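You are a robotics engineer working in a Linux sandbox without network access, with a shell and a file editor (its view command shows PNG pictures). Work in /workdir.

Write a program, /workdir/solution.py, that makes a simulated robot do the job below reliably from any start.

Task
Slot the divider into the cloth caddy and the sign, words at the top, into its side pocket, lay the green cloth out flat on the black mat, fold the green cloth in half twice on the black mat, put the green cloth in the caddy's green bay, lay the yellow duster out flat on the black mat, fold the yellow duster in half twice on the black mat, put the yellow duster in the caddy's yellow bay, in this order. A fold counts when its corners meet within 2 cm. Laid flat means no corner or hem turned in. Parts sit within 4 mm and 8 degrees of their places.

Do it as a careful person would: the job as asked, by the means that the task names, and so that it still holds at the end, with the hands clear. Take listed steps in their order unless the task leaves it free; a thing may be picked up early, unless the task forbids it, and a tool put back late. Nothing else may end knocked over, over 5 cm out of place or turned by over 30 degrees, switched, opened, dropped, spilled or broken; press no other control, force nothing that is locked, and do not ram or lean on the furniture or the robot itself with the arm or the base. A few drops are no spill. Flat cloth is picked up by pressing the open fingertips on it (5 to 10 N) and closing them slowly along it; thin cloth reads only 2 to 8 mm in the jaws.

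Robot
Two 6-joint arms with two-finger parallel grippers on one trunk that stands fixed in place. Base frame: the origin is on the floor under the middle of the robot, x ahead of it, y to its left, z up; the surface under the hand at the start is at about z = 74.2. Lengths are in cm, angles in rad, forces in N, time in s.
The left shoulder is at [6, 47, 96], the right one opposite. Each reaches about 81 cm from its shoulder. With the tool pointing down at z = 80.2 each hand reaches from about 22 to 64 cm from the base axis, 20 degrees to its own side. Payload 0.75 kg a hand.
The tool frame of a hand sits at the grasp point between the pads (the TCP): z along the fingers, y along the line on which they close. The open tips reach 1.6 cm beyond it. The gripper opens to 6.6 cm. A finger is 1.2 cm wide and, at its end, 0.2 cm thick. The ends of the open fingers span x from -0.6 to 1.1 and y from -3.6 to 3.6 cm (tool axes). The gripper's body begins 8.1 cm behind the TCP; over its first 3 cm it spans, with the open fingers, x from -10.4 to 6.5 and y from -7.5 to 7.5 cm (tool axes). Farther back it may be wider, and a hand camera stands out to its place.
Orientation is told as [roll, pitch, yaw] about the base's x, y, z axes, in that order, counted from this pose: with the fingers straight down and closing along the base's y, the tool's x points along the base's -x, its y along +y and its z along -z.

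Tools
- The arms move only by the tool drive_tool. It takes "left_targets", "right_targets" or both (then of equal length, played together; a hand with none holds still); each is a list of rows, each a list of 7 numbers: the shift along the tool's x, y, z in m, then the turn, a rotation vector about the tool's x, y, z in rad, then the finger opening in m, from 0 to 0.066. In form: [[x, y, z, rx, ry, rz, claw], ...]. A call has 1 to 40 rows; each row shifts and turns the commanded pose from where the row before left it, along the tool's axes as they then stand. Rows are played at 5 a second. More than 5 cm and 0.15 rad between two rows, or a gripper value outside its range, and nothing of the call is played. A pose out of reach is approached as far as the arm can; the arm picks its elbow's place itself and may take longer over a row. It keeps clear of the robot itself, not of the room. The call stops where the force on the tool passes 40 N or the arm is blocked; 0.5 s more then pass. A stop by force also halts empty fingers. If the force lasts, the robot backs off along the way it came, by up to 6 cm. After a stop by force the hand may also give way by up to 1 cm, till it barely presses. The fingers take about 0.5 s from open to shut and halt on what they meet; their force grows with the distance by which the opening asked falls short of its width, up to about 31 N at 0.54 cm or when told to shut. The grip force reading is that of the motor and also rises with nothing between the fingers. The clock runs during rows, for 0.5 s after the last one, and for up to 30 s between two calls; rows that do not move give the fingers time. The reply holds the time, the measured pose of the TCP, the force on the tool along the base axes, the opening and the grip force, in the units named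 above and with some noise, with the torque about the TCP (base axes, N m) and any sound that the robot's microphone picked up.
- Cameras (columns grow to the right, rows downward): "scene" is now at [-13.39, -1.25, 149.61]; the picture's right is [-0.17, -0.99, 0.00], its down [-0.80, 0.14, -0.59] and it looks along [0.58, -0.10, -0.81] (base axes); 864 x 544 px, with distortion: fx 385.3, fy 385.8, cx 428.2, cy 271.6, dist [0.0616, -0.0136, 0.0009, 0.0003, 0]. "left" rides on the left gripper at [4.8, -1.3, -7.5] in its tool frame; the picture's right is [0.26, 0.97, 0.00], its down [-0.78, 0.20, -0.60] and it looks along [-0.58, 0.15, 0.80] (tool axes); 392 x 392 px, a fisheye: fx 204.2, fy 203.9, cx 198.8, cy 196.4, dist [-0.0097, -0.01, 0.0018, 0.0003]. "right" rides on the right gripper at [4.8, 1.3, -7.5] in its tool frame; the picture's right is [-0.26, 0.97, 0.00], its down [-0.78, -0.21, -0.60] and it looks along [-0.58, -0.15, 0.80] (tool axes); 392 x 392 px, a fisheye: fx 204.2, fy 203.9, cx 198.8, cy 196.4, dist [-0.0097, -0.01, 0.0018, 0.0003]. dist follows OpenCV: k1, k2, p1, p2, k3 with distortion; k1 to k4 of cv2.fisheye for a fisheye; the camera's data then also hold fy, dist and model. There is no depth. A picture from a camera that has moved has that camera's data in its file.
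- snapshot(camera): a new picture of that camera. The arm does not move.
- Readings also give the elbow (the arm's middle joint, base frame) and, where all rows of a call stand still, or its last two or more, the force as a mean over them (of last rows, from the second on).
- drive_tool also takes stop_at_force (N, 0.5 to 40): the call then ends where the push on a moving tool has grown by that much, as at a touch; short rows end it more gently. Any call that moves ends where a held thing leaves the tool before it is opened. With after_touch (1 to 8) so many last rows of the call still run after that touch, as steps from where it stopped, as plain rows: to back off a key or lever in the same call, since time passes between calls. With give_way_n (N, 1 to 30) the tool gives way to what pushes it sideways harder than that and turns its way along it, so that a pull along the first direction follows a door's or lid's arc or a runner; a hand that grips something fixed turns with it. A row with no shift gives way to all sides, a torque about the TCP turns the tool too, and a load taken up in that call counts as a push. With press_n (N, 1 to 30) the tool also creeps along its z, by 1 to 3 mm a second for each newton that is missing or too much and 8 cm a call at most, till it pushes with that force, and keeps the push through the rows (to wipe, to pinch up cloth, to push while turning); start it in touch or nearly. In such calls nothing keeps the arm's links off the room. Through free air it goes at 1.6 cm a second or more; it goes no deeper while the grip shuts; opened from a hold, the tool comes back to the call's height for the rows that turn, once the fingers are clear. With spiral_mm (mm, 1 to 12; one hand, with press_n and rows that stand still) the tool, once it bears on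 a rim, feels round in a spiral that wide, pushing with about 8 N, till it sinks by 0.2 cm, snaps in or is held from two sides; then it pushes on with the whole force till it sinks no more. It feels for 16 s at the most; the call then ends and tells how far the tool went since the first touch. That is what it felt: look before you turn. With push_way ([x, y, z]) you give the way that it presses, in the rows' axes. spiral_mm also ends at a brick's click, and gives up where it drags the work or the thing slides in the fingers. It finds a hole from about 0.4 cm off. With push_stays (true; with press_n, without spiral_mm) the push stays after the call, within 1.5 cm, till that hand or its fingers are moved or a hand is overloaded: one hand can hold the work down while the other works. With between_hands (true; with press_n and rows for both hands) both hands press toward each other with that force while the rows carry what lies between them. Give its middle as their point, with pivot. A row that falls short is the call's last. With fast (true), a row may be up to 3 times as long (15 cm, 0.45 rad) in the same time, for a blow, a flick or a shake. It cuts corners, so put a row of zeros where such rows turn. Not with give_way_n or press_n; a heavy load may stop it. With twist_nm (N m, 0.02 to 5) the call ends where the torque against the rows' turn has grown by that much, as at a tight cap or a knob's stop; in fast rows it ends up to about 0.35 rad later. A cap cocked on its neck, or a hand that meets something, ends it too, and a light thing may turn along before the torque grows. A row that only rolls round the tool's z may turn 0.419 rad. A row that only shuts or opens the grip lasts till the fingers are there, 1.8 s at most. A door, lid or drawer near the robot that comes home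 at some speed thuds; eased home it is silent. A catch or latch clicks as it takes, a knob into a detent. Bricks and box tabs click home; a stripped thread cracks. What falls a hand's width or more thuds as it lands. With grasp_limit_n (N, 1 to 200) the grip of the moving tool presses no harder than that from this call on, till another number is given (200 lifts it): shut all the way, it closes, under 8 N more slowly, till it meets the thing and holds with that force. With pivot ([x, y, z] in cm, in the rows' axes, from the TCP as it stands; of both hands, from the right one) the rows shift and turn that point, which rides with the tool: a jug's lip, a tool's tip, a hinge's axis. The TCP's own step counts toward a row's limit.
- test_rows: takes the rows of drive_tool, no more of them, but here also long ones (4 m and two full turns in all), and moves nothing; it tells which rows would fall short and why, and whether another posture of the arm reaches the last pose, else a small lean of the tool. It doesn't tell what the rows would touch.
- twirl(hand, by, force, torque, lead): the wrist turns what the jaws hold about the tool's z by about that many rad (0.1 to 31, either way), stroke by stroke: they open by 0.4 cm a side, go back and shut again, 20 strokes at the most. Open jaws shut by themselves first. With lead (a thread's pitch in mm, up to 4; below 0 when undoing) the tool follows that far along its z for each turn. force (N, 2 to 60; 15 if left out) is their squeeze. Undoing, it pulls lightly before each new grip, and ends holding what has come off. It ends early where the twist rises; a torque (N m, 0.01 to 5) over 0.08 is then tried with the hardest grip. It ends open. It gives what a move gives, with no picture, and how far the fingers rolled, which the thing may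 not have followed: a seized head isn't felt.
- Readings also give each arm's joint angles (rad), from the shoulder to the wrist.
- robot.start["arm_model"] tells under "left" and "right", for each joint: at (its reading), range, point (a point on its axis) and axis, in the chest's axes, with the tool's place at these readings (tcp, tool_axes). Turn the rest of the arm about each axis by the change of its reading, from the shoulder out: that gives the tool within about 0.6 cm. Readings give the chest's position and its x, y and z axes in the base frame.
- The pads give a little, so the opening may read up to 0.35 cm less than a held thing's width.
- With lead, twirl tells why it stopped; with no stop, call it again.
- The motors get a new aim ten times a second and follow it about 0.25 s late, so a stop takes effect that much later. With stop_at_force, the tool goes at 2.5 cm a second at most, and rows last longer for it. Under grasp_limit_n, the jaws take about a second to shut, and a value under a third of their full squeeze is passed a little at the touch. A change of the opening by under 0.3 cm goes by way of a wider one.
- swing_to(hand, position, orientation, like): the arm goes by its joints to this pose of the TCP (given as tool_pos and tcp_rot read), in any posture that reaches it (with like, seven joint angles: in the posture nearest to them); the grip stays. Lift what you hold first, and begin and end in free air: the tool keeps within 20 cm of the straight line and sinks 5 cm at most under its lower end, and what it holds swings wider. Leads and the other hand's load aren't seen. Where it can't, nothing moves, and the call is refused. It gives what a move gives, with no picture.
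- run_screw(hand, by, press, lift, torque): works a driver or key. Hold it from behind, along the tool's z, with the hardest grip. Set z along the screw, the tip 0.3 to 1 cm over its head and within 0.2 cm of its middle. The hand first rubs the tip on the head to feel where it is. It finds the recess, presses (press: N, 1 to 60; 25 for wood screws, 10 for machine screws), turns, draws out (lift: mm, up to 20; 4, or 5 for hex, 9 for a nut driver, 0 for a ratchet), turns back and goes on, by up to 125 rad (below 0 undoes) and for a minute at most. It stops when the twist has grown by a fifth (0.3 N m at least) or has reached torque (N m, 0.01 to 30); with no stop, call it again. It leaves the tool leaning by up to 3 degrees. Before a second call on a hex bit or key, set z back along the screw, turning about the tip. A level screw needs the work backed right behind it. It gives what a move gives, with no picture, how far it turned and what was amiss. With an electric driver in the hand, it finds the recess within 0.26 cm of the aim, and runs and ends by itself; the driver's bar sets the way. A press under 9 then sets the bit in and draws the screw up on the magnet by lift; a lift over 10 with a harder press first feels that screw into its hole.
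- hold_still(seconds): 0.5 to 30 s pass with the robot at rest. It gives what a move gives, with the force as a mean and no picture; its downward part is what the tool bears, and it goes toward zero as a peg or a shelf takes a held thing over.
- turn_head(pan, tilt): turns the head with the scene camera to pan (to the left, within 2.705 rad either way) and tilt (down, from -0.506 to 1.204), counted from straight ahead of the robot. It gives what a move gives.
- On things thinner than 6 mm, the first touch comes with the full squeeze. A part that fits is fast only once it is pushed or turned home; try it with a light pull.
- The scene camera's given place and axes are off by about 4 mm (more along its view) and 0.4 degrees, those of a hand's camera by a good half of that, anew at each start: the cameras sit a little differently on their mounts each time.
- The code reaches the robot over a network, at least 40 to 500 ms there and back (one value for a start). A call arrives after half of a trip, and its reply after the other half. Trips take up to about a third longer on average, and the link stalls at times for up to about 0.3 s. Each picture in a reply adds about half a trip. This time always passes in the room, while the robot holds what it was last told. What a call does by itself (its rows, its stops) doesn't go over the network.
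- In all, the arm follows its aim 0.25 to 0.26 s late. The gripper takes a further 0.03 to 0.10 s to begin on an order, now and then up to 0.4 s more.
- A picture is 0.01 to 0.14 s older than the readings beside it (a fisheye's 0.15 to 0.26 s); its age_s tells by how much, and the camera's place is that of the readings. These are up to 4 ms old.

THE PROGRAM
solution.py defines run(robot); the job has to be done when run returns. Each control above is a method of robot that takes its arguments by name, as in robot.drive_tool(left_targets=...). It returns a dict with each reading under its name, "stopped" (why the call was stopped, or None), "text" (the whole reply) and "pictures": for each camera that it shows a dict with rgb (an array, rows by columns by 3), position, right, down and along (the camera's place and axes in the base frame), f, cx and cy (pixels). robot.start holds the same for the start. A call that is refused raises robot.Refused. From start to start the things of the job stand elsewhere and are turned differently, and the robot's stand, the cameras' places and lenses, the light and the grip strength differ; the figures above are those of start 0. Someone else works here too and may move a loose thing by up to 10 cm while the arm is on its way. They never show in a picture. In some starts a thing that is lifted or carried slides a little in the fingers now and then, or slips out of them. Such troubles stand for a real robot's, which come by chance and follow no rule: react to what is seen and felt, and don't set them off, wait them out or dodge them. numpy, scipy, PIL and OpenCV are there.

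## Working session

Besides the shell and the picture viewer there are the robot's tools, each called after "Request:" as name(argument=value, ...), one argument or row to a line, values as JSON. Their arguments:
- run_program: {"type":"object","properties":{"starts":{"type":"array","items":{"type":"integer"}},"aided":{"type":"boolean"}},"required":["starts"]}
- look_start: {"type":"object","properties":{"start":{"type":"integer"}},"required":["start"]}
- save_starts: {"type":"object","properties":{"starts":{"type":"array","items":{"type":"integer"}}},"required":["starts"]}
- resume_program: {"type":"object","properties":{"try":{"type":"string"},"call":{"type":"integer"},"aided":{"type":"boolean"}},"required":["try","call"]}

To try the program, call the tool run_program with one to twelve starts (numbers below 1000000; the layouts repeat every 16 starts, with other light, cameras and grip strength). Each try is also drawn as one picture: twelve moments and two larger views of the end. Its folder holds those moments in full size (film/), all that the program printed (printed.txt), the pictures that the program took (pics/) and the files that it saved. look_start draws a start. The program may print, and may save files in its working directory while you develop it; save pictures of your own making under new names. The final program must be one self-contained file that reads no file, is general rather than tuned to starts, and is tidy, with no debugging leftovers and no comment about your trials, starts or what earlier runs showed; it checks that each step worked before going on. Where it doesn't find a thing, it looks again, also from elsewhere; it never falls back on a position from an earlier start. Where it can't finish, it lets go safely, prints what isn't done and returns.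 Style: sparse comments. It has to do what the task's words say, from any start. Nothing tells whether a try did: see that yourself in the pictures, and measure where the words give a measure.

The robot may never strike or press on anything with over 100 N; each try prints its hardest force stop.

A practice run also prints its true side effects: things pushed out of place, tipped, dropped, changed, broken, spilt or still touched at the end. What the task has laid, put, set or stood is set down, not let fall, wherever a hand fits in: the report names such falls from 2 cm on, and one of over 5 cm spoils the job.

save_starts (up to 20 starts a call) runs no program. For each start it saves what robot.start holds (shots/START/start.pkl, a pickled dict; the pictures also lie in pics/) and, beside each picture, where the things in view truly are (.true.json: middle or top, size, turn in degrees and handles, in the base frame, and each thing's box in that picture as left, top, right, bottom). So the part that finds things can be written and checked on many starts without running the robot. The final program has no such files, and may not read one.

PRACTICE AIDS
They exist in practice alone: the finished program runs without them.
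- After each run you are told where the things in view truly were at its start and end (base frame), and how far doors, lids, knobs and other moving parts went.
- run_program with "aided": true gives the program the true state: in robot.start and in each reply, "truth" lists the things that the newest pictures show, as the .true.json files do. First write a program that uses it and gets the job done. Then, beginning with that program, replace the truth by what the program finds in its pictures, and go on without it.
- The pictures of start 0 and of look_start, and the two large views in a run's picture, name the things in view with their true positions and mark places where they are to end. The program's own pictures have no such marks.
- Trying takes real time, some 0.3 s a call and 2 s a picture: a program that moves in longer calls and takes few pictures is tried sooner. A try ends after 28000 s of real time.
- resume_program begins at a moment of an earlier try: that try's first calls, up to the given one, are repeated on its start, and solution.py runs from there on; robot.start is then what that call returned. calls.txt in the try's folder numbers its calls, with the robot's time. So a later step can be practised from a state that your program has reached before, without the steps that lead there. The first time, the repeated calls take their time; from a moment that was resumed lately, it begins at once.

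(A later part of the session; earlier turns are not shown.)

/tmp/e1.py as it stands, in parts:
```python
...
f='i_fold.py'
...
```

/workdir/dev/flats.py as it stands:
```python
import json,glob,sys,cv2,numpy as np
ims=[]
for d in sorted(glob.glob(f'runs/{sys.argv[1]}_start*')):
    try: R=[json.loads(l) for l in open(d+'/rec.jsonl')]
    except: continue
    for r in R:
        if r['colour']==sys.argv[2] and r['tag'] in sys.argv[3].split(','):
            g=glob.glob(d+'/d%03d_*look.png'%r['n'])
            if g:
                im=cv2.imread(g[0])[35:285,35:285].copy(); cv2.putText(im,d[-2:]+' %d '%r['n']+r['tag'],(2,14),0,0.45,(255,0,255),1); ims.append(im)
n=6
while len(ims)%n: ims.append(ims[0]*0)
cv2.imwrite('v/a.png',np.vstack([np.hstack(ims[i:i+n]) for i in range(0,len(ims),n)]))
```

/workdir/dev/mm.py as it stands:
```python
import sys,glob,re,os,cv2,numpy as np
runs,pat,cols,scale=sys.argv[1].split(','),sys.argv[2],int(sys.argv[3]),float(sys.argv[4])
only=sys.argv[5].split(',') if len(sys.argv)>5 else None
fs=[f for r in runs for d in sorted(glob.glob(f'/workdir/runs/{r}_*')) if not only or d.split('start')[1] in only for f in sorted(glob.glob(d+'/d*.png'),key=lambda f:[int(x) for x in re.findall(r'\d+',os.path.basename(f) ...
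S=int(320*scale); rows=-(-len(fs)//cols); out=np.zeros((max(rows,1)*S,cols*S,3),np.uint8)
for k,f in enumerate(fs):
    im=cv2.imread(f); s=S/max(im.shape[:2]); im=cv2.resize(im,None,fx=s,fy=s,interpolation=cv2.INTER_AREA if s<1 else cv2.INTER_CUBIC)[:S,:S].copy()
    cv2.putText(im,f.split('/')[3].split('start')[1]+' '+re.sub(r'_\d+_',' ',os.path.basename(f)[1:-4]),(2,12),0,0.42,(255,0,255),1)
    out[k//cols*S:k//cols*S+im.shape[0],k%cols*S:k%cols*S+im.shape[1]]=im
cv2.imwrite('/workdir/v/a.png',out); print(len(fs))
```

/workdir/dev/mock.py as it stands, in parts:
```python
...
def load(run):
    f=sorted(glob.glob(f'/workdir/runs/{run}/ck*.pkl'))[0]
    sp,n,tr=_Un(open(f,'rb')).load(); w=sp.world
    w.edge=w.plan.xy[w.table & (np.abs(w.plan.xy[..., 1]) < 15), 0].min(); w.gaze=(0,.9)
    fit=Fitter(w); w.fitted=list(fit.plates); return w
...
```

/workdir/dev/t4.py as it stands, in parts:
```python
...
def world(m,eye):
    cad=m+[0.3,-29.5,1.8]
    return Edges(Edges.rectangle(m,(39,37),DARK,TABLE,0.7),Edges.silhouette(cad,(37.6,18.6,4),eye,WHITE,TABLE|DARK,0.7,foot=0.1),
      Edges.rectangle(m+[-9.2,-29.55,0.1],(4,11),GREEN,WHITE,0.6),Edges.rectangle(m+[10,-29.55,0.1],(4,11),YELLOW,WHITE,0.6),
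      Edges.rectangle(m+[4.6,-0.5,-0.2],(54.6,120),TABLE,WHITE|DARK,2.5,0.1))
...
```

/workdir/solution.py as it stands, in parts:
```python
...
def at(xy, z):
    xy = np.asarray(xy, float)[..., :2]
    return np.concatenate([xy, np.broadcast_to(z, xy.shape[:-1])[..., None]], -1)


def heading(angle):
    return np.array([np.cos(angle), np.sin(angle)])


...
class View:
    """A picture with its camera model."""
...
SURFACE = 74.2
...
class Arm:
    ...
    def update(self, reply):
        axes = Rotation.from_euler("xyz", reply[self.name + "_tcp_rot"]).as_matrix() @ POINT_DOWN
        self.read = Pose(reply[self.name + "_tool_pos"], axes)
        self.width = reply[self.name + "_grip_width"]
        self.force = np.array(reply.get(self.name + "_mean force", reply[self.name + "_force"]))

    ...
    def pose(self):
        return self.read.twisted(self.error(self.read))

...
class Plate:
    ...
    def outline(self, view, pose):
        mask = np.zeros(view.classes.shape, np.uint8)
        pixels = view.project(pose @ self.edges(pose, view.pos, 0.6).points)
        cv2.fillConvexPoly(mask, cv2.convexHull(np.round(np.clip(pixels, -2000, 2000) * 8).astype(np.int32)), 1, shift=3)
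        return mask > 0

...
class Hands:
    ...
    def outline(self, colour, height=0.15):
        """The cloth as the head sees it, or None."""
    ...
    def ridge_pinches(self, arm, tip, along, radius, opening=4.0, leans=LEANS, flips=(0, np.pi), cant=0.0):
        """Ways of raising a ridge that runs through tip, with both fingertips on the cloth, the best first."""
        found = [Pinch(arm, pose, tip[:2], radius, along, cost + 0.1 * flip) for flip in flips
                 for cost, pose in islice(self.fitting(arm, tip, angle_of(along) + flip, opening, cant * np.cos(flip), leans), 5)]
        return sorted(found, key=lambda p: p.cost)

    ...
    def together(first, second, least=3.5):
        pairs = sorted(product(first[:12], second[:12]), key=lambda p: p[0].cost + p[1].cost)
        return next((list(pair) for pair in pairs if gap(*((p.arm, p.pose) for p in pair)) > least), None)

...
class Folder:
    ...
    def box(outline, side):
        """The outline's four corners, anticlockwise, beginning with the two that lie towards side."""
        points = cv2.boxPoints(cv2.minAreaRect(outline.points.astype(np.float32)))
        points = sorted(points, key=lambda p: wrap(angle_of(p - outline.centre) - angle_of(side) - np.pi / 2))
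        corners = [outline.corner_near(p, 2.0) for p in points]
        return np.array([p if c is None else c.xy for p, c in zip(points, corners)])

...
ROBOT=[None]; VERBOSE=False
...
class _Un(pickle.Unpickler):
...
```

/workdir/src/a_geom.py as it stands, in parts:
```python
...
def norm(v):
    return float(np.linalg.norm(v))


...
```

View /workdir/v/a.png

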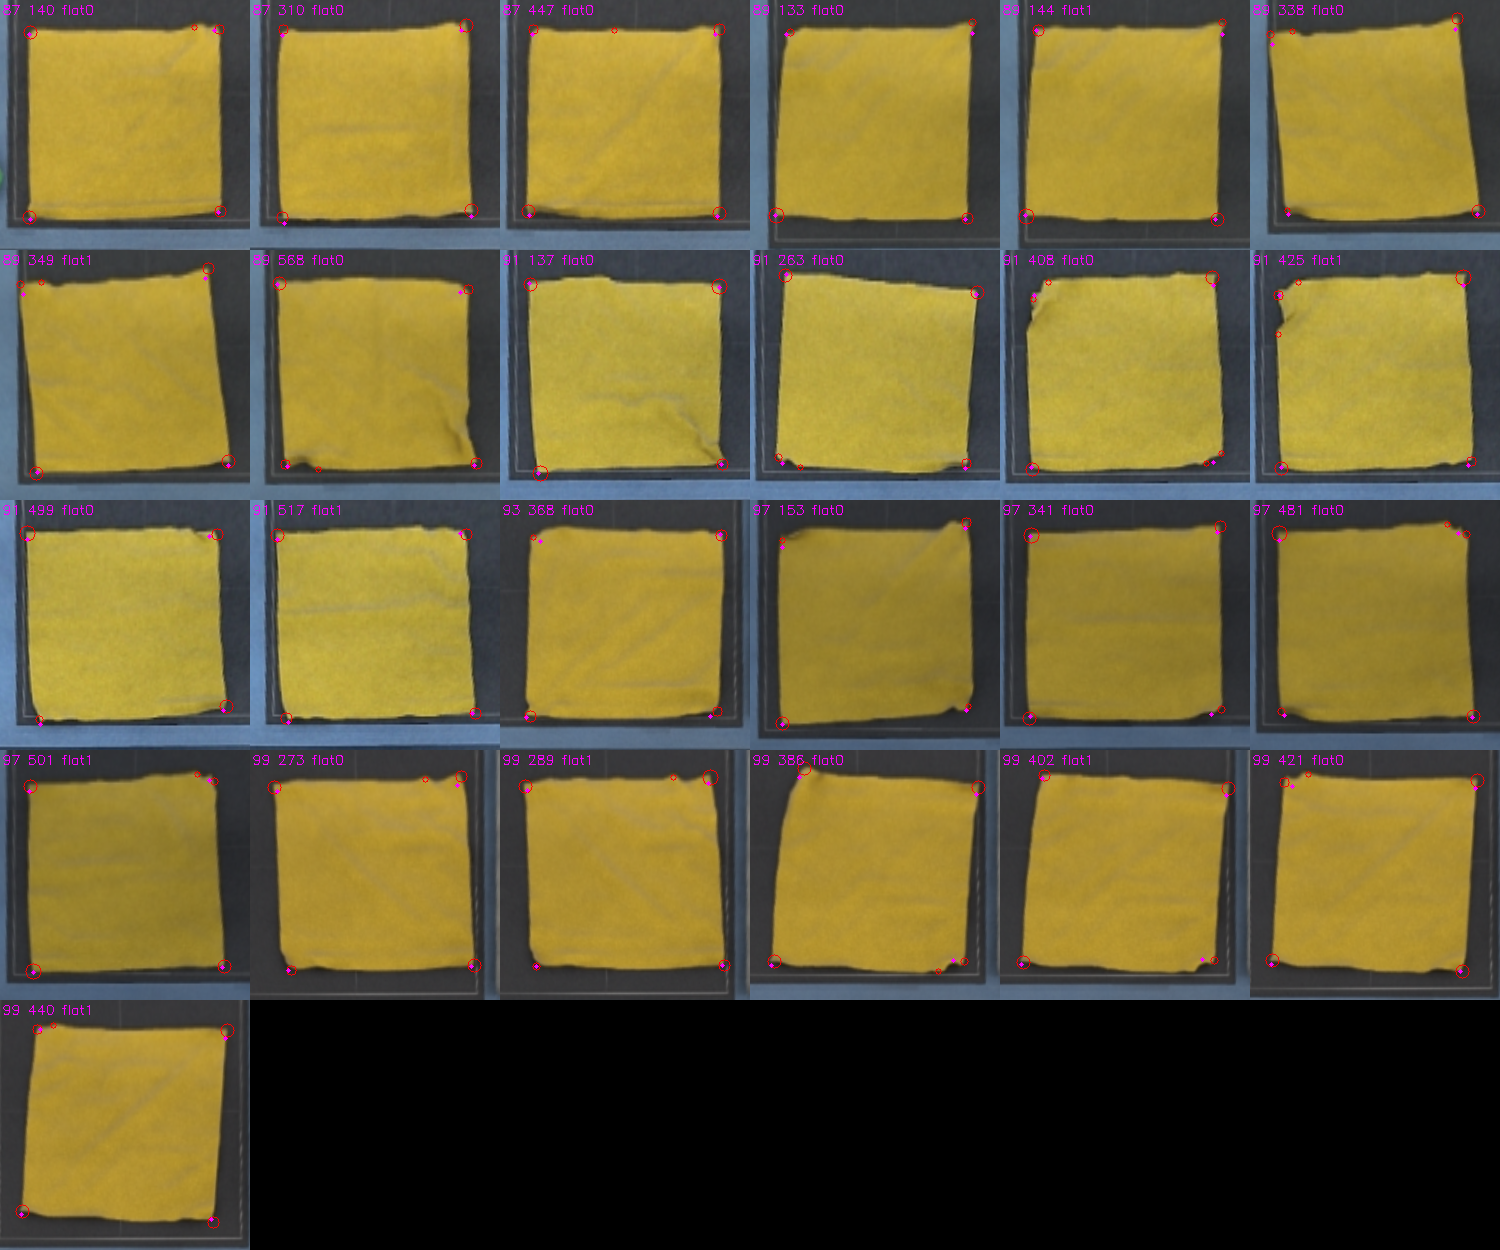

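```bash
cd /workdir; cat > dev/x10.py <<'E'
import json,glob,sys,numpy as np
np.set_printoptions(precision=1,suppress=True,linewidth=220,floatmode='fixed',sign=' ')
col=sys.argv[2]
for d in sorted(sum((glob.glob(f'runs/{r}_start*') for r in sys.argv[1].split(',')),[])):
    try: R=[json.loads(l) for l in open(d+'/rec.jsonl')]
    except: continue
    for i,r in enumerate(R):
        if r['tag']!='nip1' or r['colour']!=col or i+2>=len(R) or R[i+2]['tag']!='f1' or R[i+1]['c'] is None or r['c'] is None: continue
        c=np.array(R[i-1]['c']); l=np.argsort(-c[:,1]); L=l[:2][np.argsort(c[l[:2],0])]; Rr=l[2:][np.argsort(c[l[2:],0])]
        n=np.array(r['c']); t=np.array(r['tips']); f=np.array(R[i+2]['c']); la=np.array(R[i+1]['c']); s=d[-2:]+' %3d'%r['n']
        for k,(a,b) in enumerate((L,Rr)):
            u=(c[b]-c[a])[:2]; u/=np.linalg.norm(u)
            s+=' | w%.2f>%.2f tip-mid %4.1f gath %4.1f %4.1f nipasym %4.1f laid %s f1 %s'%(r['w'][k],R[i+1]['w'][k],(t[k]-(c[a]+c[b])/2)[:2]@u,(n[a]-c[a])[:2]@u,(c[b]-n[b])[:2]@u,np.linalg.norm(n[b]-t[k])-np.linalg.norm(n[a]-t[k]),(la[a]-la[b])[:2],(f[a]-f[b]))
        print(s)
E
python dev/x10.py 086 y; python dev/x10.py 086 g; python dev/flats.py 086 y f1
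```

```text
87 157 | w0.21>0.21 tip-mid -0.4 gath  1.1  2.0 nipasym -0.0 laid [ 0.4  0.2] f1 [ 0.4  0.3  0.0] | w0.28>0.28 tip-mid -0.4 gath  1.3  1.8 nipasym  0.2 laid [ 0.7  0.2] f1 [ 0.7  0.2  0.6]
87 322 | w0.21>0.21 tip-mid  0.1 gath  1.6  2.0 nipasym -0.4 laid [ 0.1 -0.4] f1 [ 0.1 -0.4  0.9] | w0.24>0.24 tip-mid -0.5 gath  3.1  2.2 nipasym  1.7 laid [ 1.4 -1.6] f1 [ 1.3 -1.6  0.9]
87 462 | w0.21>0.21 tip-mid -0.8 gath  0.7  3.8 nipasym -1.2 laid [-1.2 -0.3] f1 [-1.0 -0.4 -0.1] | w0.21>0.21 tip-mid -0.0 gath  1.8  1.9 nipasym -0.3 laid [ 0.0 -0.3] f1 [ 0.0 -0.3  0.4]
89 162 | w0.22>0.22 tip-mid -0.7 gath  1.0  1.7 nipasym  0.8 laid [ 0.1 -0.4] f1 [ 0.1 -0.3  0.3] | w0.29>0.29 tip-mid  0.0 gath  3.1  1.8 nipasym  1.0 laid [ 1.3  0.4] f1 [ 1.2  0.4  0.9]
89 364 | w0.22>0.22 tip-mid -0.5 gath  0.9  2.1 nipasym -0.3 laid [ 0.1 -0.8] f1 [ 0.0 -0.8  0.3] | w0.22>0.22 tip-mid -0.3 gath  1.3  2.4 nipasym -0.5 laid [ 0.0 -0.5] f1 [ 0.0 -0.5  0.7]
89 586 | w0.23>0.23 tip-mid -1.1 gath  0.9  3.5 nipasym -0.8 laid [-0.7  0.1] f1 [-0.7  0.1  0.0] | w0.23>0.23 tip-mid -0.4 gath -0.8  4.3 nipasym -4.3 laid [-2.9  0.0] f1 [-2.9  0.0  0.1]
91 155 | w0.23>0.23 tip-mid -0.4 gath  1.4  2.3 nipasym -0.2 laid [ 0.3  0.9] f1 [ 0.2  0.8  0.4] | w0.23>0.23 tip-mid -0.7 gath -0.5  3.2 nipasym -2.1 laid [-2.8  1.1] f1 [-2.7  1.2  0.3]
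91 278 | w0.27>0.25 tip-mid -1.0 gath  1.2  2.6 nipasym  0.5 laid [ 0.9 -0.3] f1 [ 0.9 -0.4  0.2] | w0.27>0.27 tip-mid -0.4 gath -0.1  2.7 nipasym -1.9 laid [-2.7  1.0] f1 [-2.6  1.0  0.0]
91 441 | w0.27>0.27 tip-mid -0.6 gath  0.6  2.2 nipasym -0.6 laid [-0.1  0.6] f1 [-0.1  0.6  0.6] | w0.29>0.29 tip-mid -0.3 gath  0.9  2.6 nipasym -1.1 laid [ 0.3  0.5] f1 [ 0.2  0.5  1.2]
91 533 | w0.21>0.21 tip-mid -0.5 gath  1.0  2.2 nipasym -0.1 laid [-0.2 -1.3] f1 [-0.2 -1.3  0.8] | w0.23>0.23 tip-mid -0.2 gath  3.0  2.0 nipasym  1.3 laid [ 1.0 -1.0] f1 [ 1.0 -1.1 -0.2]
93 378 | w0.25>0.25 tip-mid  0.7 gath  1.6  1.7 nipasym -1.3 laid [-0.6  1.5] f1 [-0.5  1.5  1.0] | w0.25>0.26 tip-mid -0.7 gath  1.3  2.2 nipasym  0.8 laid [ 0.8  1.1] f1 [ 0.7  1.0  1.0]
97 169 | w0.25>0.25 tip-mid  0.2 gath  1.0  2.6 nipasym -2.2 laid [ 0.2  0.1] f1 [ 0.1  0.1  0.6] | w0.28>0.28 tip-mid -0.6 gath  1.1  2.1 nipasym  0.2 laid [ 0.5  0.8] f1 [ 0.5  0.8  0.4]
97 359 | w0.22>0.22 tip-mid -1.5 gath  0.3  3.5 nipasym -0.2 laid [ 0.3  0.4] f1 [ 0.3  0.4  0.2] | w0.22>0.22 tip-mid -0.8 gath  1.5  2.4 nipasym  0.6 laid [ 0.7  1.4] f1 [ 0.7  1.5  0.3]
97 516 | w0.25>0.25 tip-mid -0.2 gath  1.1  2.0 nipasym -0.6 laid [ 0.2  0.0] f1 [ 0.2  0.0  0.3] | w0.25>0.25 tip-mid  0.2 gath  1.8  1.9 nipasym -0.5 laid [-0.2 -0.4] f1 [-0.2 -0.4  1.3]
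99 304 | w0.24>0.24 tip-mid -0.7 gath  1.9  2.2 nipasym  1.4 laid [ 0.6 -0.4] f1 [ 0.5 -0.4  0.6] | w0.24>0.24 tip-mid -0.3 gath  1.3  2.2 nipasym -0.4 laid [ 0.5  0.0] f1 [ 0.5  0.0  0.3]
99 459 | w0.24>0.24 tip-mid -0.2 gath  1.8  1.9 nipasym  0.3 laid [ 0.1  1.0] f1 [ 0.1  1.0  0.3] | w0.21>0.21 tip-mid -0.5 gath  1.1  2.1 nipasym -0.2 laid [ 0.1  1.0] f1 [ 0.1  1.0  0.2]
86 165 | w0.37>0.35 tip-mid -1.7 gath  0.3  3.6 nipasym  0.2 laid [-0.3  0.2] f1 [-0.6  0.1  0.7] | w0.40>0.39 tip-mid -1.4 gath  0.6  3.3 nipasym  0.1 laid [-0.2  0.4] f1 [-0.2  0.4  0.9]
86 296 | w0.40>0.39 tip-mid -1.2 gath  0.8  3.1 nipasym  0.1 laid [-0.5  0.0] f1 [-0.5  0.0  0.6] | w0.39>0.37 tip-mid -1.2 gath  0.8  3.0 nipasym  0.2 laid [-0.3  0.2] f1 [-0.3  0.2  0.7]
86 445 | w0.39>0.37 tip-mid -1.0 gath  1.0  3.0 nipasym -0.1 laid [-0.4  0.0] f1 [-0.3  0.0  0.5] | w0.39>0.37 tip-mid -1.5 gath  0.9  3.3 nipasym  0.7 laid [-0.5  0.1] f1 [-0.5  0.1  0.4]
88 174 | w0.37>0.37 tip-mid -0.9 gath  0.9  2.8 nipasym -0.1 laid [-0.5 -0.3] f1 [-0.5 -0.3  0.4] | w0.51>0.49 tip-mid -0.7 gath  1.4  2.3 nipasym  0.3 laid [ 0.1 -0.1] f1 [ 0.1 -0.1  0.6]
88 314 | w0.53>0.53 tip-mid -1.2 gath  0.7  3.1 nipasym -0.1 laid [-0.2  0.1] f1 [-0.2  0.1  1.0] | w0.51>0.49 tip-mid -0.9 gath  0.9  2.7 nipasym  0.1 laid [-0.2  0.3] f1 [-0.2  0.3  0.5]
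88 444 | w0.36>0.36 tip-mid -0.9 gath  1.0  2.5 nipasym  0.5 laid [ 0.1  0.0] f1 [ 0.1  0.0  1.5] | w0.49>0.32 tip-mid -0.8 gath  1.1  2.5 nipasym  0.1 laid [-0.3  0.4] f1 [-0.5  0.3  1.4]
88 558 | w0.35>0.33 tip-mid -1.2 gath  1.0  3.1 nipasym  0.3 laid [-0.5  0.2] f1 [-0.4  0.2  1.1] | w0.36>0.35 tip-mid -0.6 gath  1.3  2.4 nipasym  0.1 laid [-0.1  0.1] f1 [-0.1  0.0  0.5]
90 187 | w0.39>0.39 tip-mid -1.0 gath  2.2  1.6 nipasym  2.5 laid [ 1.9 -0.3] f1 [ 2.0 -0.3  0.1] | w0.42>0.39 tip-mid -1.3 gath  1.3  2.0 nipasym  2.0 laid [ 2.3 -0.2] f1 [ 2.2 -0.3  0.4]
90 259 | w0.39>0.39 tip-mid -1.3 gath  2.3  1.7 nipasym  2.9 laid [ 2.8  1.2] f1 [ 2.7  1.2  0.8] | w0.39>0.39 tip-mid -0.5 gath  1.0  2.7 nipasym -0.5 laid [-0.7  1.4] f1 [-0.6  1.4  0.9]
90 348 | w0.42>0.39 tip-mid -0.9 gath  0.8  2.6 nipasym  0.1 laid [ 0.0  0.0] f1 [-0.1  0.0  1.0] | w0.42>0.42 tip-mid -0.8 gath  0.6  2.6 nipasym -0.4 laid [-0.3  0.0] f1 [-0.4  0.0  0.9]
90 512 | w0.42>0.39 tip-mid -1.0 gath  2.3  2.9 nipasym  1.2 laid [ 1.1  0.6] f1 [ 1.0  0.7  0.1] | w0.39>0.39 tip-mid -0.9 gath  0.8  2.8 nipasym -0.3 laid [-0.5  0.8] f1 [-0.5  0.8  0.3]
94 167 | w0.38>0.38 tip-mid -0.5 gath  1.3  2.4 nipasym -0.1 laid [-0.1 -0.2] f1 [-0.1 -0.2  0.6] | w0.38>0.36 tip-mid -1.1 gath  0.8  2.8 nipasym  0.2 laid [-0.2 -0.1] f1 [-0.3 -0.1  1.0]
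94 317 | w0.34>0.36 tip-mid -1.4 gath  0.6  3.4 nipasym  0.1 laid [-0.4 -0.3] f1 [-0.3 -0.3  0.5] | w0.49>0.48 tip-mid -0.8 gath  2.4  2.7 nipasym  1.0 laid [ 0.8 -0.2] f1 [ 0.7 -0.2  0.8]
94 458 | w0.40>0.39 tip-mid -0.5 gath  1.4  3.7 nipasym -1.3 laid [-1.1 -1.0] f1 [-1.0 -1.0  0.3] | w0.38>0.34 tip-mid -2.3 gath -0.1  4.5 nipasym  0.2 laid [-0.2 -0.5] f1 [-0.5 -0.4  0.9]
96 145 | w0.44>0.44 tip-mid -0.4 gath  1.6  1.9 nipasym  0.4 laid [-0.2 -0.2] f1 [-0.2 -0.3  0.6] | w0.37>0.37 tip-mid -0.4 gath  1.0  2.0 nipasym -0.4 laid [-0.3 -0.1] f1 [-0.3 -0.1  0.9]
96 298 | w0.37>0.37 tip-mid -1.0 gath  1.0  2.7 nipasym  0.4 laid [-0.6 -1.3] f1 [-0.6 -1.3  0.8] | w0.37>0.37 tip-mid -1.6 gath  1.3  1.9 nipasym  2.3 laid [ 2.4 -1.4] f1 [ 2.2 -1.4  0.7]
96 452 | w0.44>0.44 tip-mid -0.6 gath  1.6  2.1 nipasym  0.6 laid [ 0.1 -0.1] f1 [ 0.1 -0.2  1.4] | w0.37>0.37 tip-mid -1.1 gath  0.8  2.9 nipasym  0.1 laid [-0.2  0.2] f1 [-0.2  0.2  0.5]
96 631 | w0.37>0.37 tip-mid -1.8 gath  1.0  1.9 nipasym  2.7 laid [ 2.2  0.4] f1 [ 2.1  0.5  0.2] | w0.41>0.41 tip-mid -1.0 gath  2.0  2.6 nipasym  1.4 laid [ 1.6  0.8] f1 [ 1.5  0.8  0.7]
```

View /workdir/v/a.png

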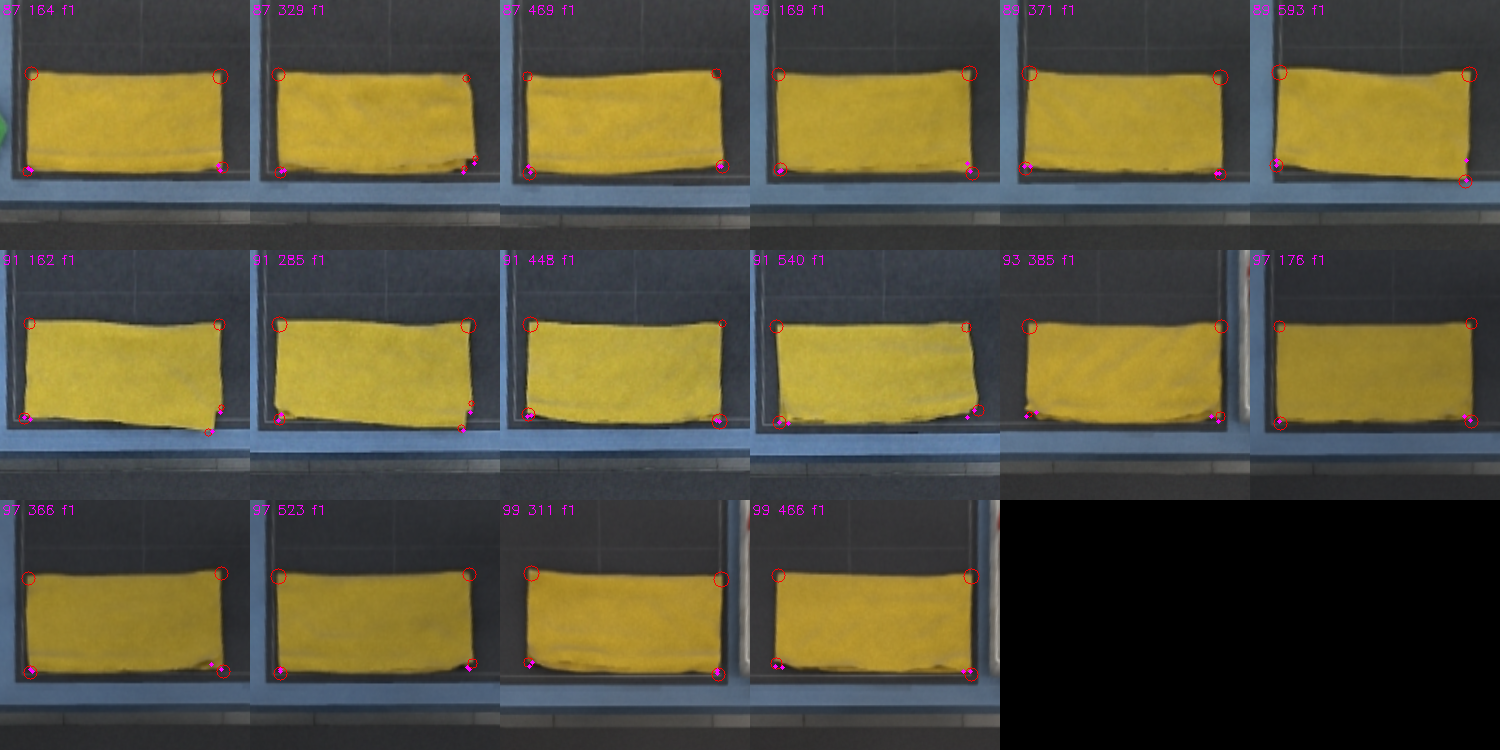

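```bash
cd /workdir; python dev/mm.py 086 'look' 10 0.44 93,99; for p in "87 489" "93 404" "99 334"; do set -- $p; grep -B9 "mishap $2" runs/086_start$1/log.txt | cut -c1-180; done
```

```text
60
M y f1 469 t878 WORST 1.1 [1.  0.4 0.1] [ 0.  -0.3  0.4] box [14.5 27.9] at [-17.    2.4]
   neat 1 14.52 27.92 0.962
M   leans [0.55, 0.07] [30.4 -4.5] [41.4 -4.1]
   locate left [ 0.06 -0.06] [-0.29  0.05] 57 0.15 1492
   locate right [-0.42 -0.06] [ 0.05 -0.01] 71 0.053 1014
   touch [array([-0.08,  0.08]), array([-0.05,  0.15])]
   touch [array([0.12, 0.2 ]), array([-0.08,  0.18])]
   touch [array([0.03, 0.26]), array([-0.1 ,  0.21])]
   ! 486 902.9 ['stopped in row 9 (right hand): the held thing left the tool; the commanded pose is now the measured one']
M   mishap 489 the cloth slipped
M   leans [0.55, 0.07] [29.9 -0.1] [40.8 -0.2]
   locate left [ 0.12 -0.06] [-0.21  0.13] 45 0.053 1505
   locate right [-0.18 -0.06] [ 0.04 -0.02] 71 0.027 997
   touch [array([0.09, 0.17]), array([0.05, 0.05])]
   touch [array([-0.12,  0.2 ]), array([0.04, 0.04])]
   touch [array([0.07, 0.16]), array([0.03, 0.04])]
   ! 399 847.2 ['stopped in row 4 (left hand): the held thing left the tool; the commanded pose is now the measured one']
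   ! 401 851.9 ['stopped in row 6 (left hand): the held thing left the tool; the commanded pose is now the measured one']
   ! 403 855.9 ['stopped in row 5 (right hand): the held thing left the tool; the commanded pose is now the measured one']
M   mishap 404 the cloth slipped
M   leans [0.63, 0.07] [32.3 -0.1] [42.2 -0.7]
   locate left [0.42 0.12] [0. 0.] 0 0.165 1470
   locate right [-0.12 -0.12] [-0.17  0.1 ] 71 0.064 970
   touch [array([0.47, 0.53]), array([-0.2 ,  0.22])]
   touch [array([-0.1 ,  0.14]), array([-0.18,  0.22])]
   touch [array([-0.07,  0.13]), array([0.08, 0.14])]
   ! 329 702.6 ['stopped in row 4 (left hand): the held thing left the tool; the commanded pose is now the measured one']
   ! 331 708.2 ['stopped in row 7 (left hand): the held thing left the tool; the commanded pose is now the measured one']
   ! 333 711.9 ['stopped in row 4 (right hand): the held thing left the tool; the commanded pose is now the measured one']
M   mishap 334 the cloth slipped
```

View /workdir/v/a.png

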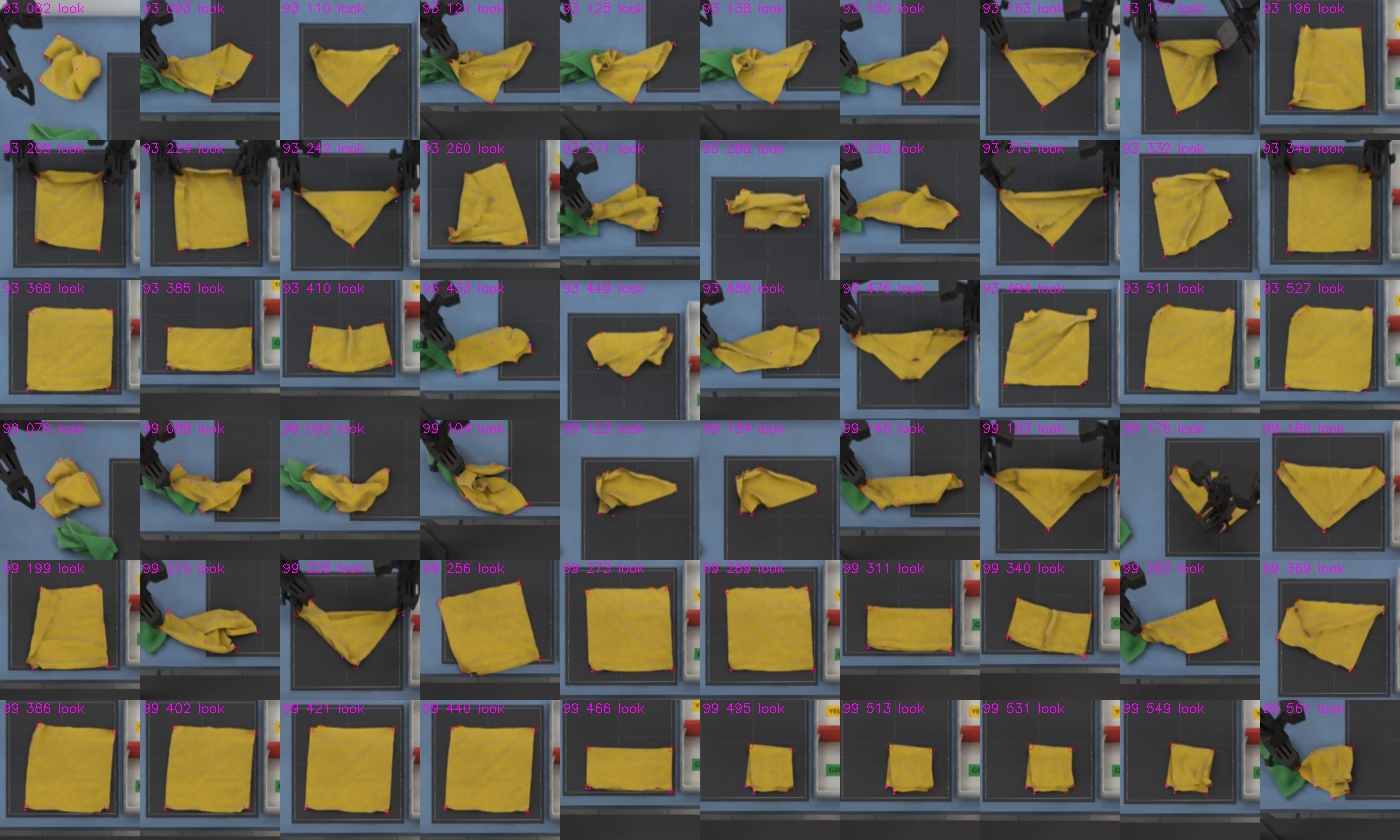

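```bash
cd /workdir; cat dev/t_m.py | head -40; cat > dev/t_r.py <<'E'
import sys,os; os.chdir('/workdir')
exec(open('solution.py').read())
P=print
class R: n=0; time=0; truth={}
ROBOT[0]=R()
for run,n in (('086_start91',448),('086_start90',355),('086_start86',172),('086_start99',311),('086_start93',385)):
    import glob
    if not os.path.exists(f'runs/{run}/ck{n}.pkl'): print(sorted(glob.glob(f'runs/{run}/ck*'))); continue
    f,_,_=_Un(open(f'runs/{run}/ck{n}.pkl','rb')).load(); h=f.hands
    d,c,col=pickle.load(open(f'runs/{run}/h{n:03d}_look.pkl','rb')); v=View.__new__(View); v.__dict__.update(d)
    h.world.overview=lambda v=v:v
    o=h.outline(col,0.15+f.thickness)
    cs=f.box(o,heading(0.0)); hem=cs[2:].mean(0); print(run,hem,h.world.mat.pos,h.world.caddy.pos)
    for dx in (0,1,2,3):
      for gapx in (10.4,9.8,9.2):
        near=at(hem+[2+dx,-0.5],SURFACE+.3); far=near+[gapx,0,0]
        a=h.ridge_pinches(h.rig.left,near,heading(0),16,6.4,(0.45,0.55,0.63,0.7),[0]); b=h.ridge_pinches(h.rig.right,far,heading(0),16,6.4,(0.15,0.07,0.0,-0.08,-0.16,-0.24),[0])
        pr=h.together(a,b,2.5); ln=lambda ps:[round(float(np.arcsin(p.pose.axes[0,2])),2) for p in ps]
        print('  ',dx,gapx,ln(a),ln(b),pr and ln(pr))
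E
python dev/t_r.py
```

```text
exec(open('/workdir/dev/mock.py').read())
for run,dy in (('025_start34',0),('025_start48',-1.5),('025_start40',0)):
  for colour in (GREEN,YELLOW):
    w=load(run); w.mat=w.mat.shifted([0,dy,0]); w.caddy=w.caddy.shifted([0,dy,0]); h=H[0]=Hands(w); sp=Spreader(h,colour,28.0,0.3 if colour==GREEN else 0.15); f=Folder(sp); my=w.mat.pos[1]
    print('==',run,colour,w.mat.pos)
    o=shape(w,(44.3,sp.middle),(28,28),0.03)
    if 1:
        h.stand_by(); sp.smooth(o,sp.square(o)[0],[2]*4)
        h.stand_by(); f.fold_once(o,f.middle_pinches(sp.square(o)[0])); y=(w.rig.left.goal.tip[1]+w.rig.right.goal.tip[1])/2; print('mid',y)
        h.stand_by(); f.fold_again(shape(w,(37.3,y+0.3),(14.8,28),0.02)); y=(w.rig.left.goal.tip[1]+w.rig.right.goal.tip[1])/2
    x=w.rig.right.goal.tip[0]; print("endx",x,y); h.stand_by(); f.stow(shape(w,(x-4,y-0.3),(15,14.5)))
    w.close_up=lambda *a,**k:1/0
    for xy in (w.bay(colour).pos[:2],np.array([38,y])):
        try: f.from_above(xy,75.)
        except ZeroDivisionError: print('above',w.rig.right.goal.axes[:,2],w.rig.right.goal.tip)
    w.rig.park()
086_start91 [29.23 -3.76] [47.08 -5.45 74.2 ] [ 47.59 -35.04  74.2 ]
   0 10.4 [0.45, 0.55, 0.63] [0.07, 0.0, 0.15, -0.08, -0.16] [0.55, 0.0]
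   0 9.8 [0.45, 0.55, 0.63] [0.07, 0.0, 0.15, -0.08, -0.16] [0.63, 0.07]
   0 9.2 [0.45, 0.55, 0.63] [0.07, 0.0, 0.15, -0.08, -0.16] [0.63, 0.0]
   1 10.4 [0.45, 0.55, 0.63] [0.07, 0.0, 0.15, -0.08, -0.16] [0.55, 0.0]
   1 9.8 [0.45, 0.55, 0.63] [0.07, 0.0, 0.15, -0.08, -0.16] [0.63, 0.07]
   1 9.2 [0.45, 0.55, 0.63] [0.07, 0.0, 0.15, -0.08, -0.16] [0.63, 0.0]
   2 10.4 [0.45, 0.55, 0.63] [0.07, 0.0, 0.15, -0.08] [0.55, 0.0]
   2 9.8 [0.45, 0.55, 0.63] [0.07, 0.0, 0.15, -0.08, -0.16] [0.63, 0.07]
   2 9.2 [0.45, 0.55, 0.63] [0.07, 0.0, 0.15, -0.08, -0.16] [0.63, 0.0]
   3 10.4 [0.45, 0.55, 0.63] [0.07, 0.0, 0.15, -0.08] [0.55, 0.0]
   3 9.8 [0.45, 0.55, 0.63] [0.07, 0.0, 0.15, -0.08] [0.63, 0.07]
   3 9.2 [0.45, 0.55, 0.63] [0.07, 0.0, 0.15, -0.08, -0.16] [0.63, 0.0]
086_start90 [28.34 -3.91] [46.82 -5.22 74.2 ] [ 47.42 -34.81  74.2 ]
   0 10.4 [0.45, 0.55] [0.07, 0.0, 0.15, -0.08, -0.16] [0.55, 0.0]
   0 9.8 [0.45, 0.55] [0.07, 0.0, 0.15, -0.08, -0.16] None
   0 9.2 [0.45, 0.55] [0.07, 0.0, 0.15, -0.08, -0.16] None
   1 10.4 [0.45, 0.55, 0.63] [0.07, 0.0, 0.15, -0.08, -0.16] [0.55, 0.0]
   1 9.8 [0.45, 0.55, 0.63] [0.07, 0.0, 0.15, -0.08, -0.16] [0.63, 0.07]
   1 9.2 [0.45, 0.55, 0.63] [0.07, 0.0, 0.15, -0.08, -0.16] [0.63, 0.0]
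   2 10.4 [0.45, 0.55, 0.63] [0.07, 0.0, 0.15, -0.08] [0.55, 0.0]
   2 9.8 [0.45, 0.55, 0.63] [0.07, 0.0, 0.15, -0.08, -0.16] [0.63, 0.07]
   2 9.2 [0.45, 0.55, 0.63] [0.07, 0.0, 0.15, -0.08, -0.16] [0.63, 0.0]
   3 10.4 [0.45, 0.55, 0.63] [0.07, 0.0, 0.15, -0.08] [0.55, 0.0]
   3 9.8 [0.45, 0.55, 0.63] [0.07, 0.0, 0.15, -0.08] [0.63, 0.07]
   3 9.2 [0.45, 0.55, 0.63] [0.07, 0.0, 0.15, -0.08, -0.16] [0.63, 0.0]
086_start86 [29.55 -3.95] [47.51 -6.06 74.2 ] [ 47.82 -35.56  74.2 ]
   0 10.4 [0.45, 0.55, 0.63] [0.07, 0.0, 0.15, -0.08, -0.16] [0.55, 0.0]
   0 9.8 [0.45, 0.55, 0.63] [0.07, 0.0, 0.15, -0.08, -0.16] [0.63, 0.07]
   0 9.2 [0.45, 0.55, 0.63] [0.07, 0.0, 0.15, -0.08, -0.16] [0.63, 0.0]
   1 10.4 [0.45, 0.55, 0.63] [0.07, 0.0, 0.15, -0.08, -0.16] [0.55, 0.0]
   1 9.8 [0.45, 0.55, 0.63] [0.07, 0.0, 0.15, -0.08, -0.16] [0.63, 0.07]
   1 9.2 [0.45, 0.55, 0.63] [0.07, 0.0, 0.15, -0.08, -0.16] [0.63, 0.0]
   2 10.4 [0.45, 0.55, 0.63] [0.07, 0.0, 0.15, -0.08, -0.16] [0.55, 0.0]
   2 9.8 [0.45, 0.55, 0.63] [0.07, 0.0, 0.15, -0.08, -0.16] [0.63, 0.07]
   2 9.2 [0.45, 0.55, 0.63] [0.07, 0.0, 0.15, -0.08, -0.16] [0.63, 0.0]
   3 10.4 [0.45, 0.55, 0.63, 0.7] [0.07, 0.0, 0.15, -0.08] [0.55, 0.0]
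   3 9.8 [0.45, 0.55, 0.63, 0.7] [0.07, 0.0, 0.15, -0.08] [0.63, 0.07]
   3 9.2 [0.45, 0.55, 0.63, 0.7] [0.07, 0.0, 0.15, -0.08, -0.16] [0.63, 0.0]
086_start99 [31.17  0.32] [48.24  3.77 74.2 ] [ 48.58 -25.82  74.2 ]
   0 10.4 [0.45, 0.55, 0.63] [0.15] None
   0 9.8 [0.45, 0.55, 0.63] [0.07, 0.15] [0.63, 0.07]
   0 9.2 [0.45, 0.55, 0.63] [0.07, 0.15] None
   1 10.4 [0.45, 0.55, 0.63] [0.15] None
   1 9.8 [0.45, 0.55, 0.63] [0.15] None
   1 9.2 [0.45, 0.55, 0.63] [0.07, 0.15] None
   2 10.4 [0.45, 0.55, 0.63, 0.7] [] None
   2 9.8 [0.45, 0.55, 0.63, 0.7] [0.15] [0.7, 0.15]
   2 9.2 [0.45, 0.55, 0.63, 0.7] [0.15] None
   3 10.4 [0.45, 0.55, 0.63, 0.7] [] None
   3 9.8 [0.45, 0.55, 0.63, 0.7] [] None
   3 9.2 [0.45, 0.55, 0.63, 0.7] [] None
086_start93 [30.19  0.21] [47.27  3.97 74.2 ] [ 47.57 -25.68  74.2 ]
   0 10.4 [0.45, 0.55, 0.63] [0.07, 0.15] [0.63, 0.07]
   0 9.8 [0.45, 0.55, 0.63] [0.07, 0.15] [0.63, 0.07]
   0 9.2 [0.45, 0.55, 0.63] [0.07, 0.15] None
   1 10.4 [0.45, 0.55, 0.63] [0.15] None
   1 9.8 [0.45, 0.55, 0.63] [0.15] None
   1 9.2 [0.45, 0.55, 0.63] [0.07, 0.15] None
   2 10.4 [0.45, 0.55, 0.63] [] None
   2 9.8 [0.45, 0.55, 0.63] [0.15] None
   2 9.2 [0.45, 0.55, 0.63] [0.15] None
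   3 10.4 [0.45, 0.55, 0.63, 0.7] [] None
   3 9.8 [0.45, 0.55, 0.63, 0.7] [] None
   3 9.2 [0.45, 0.55, 0.63, 0.7] [0.15] None
```

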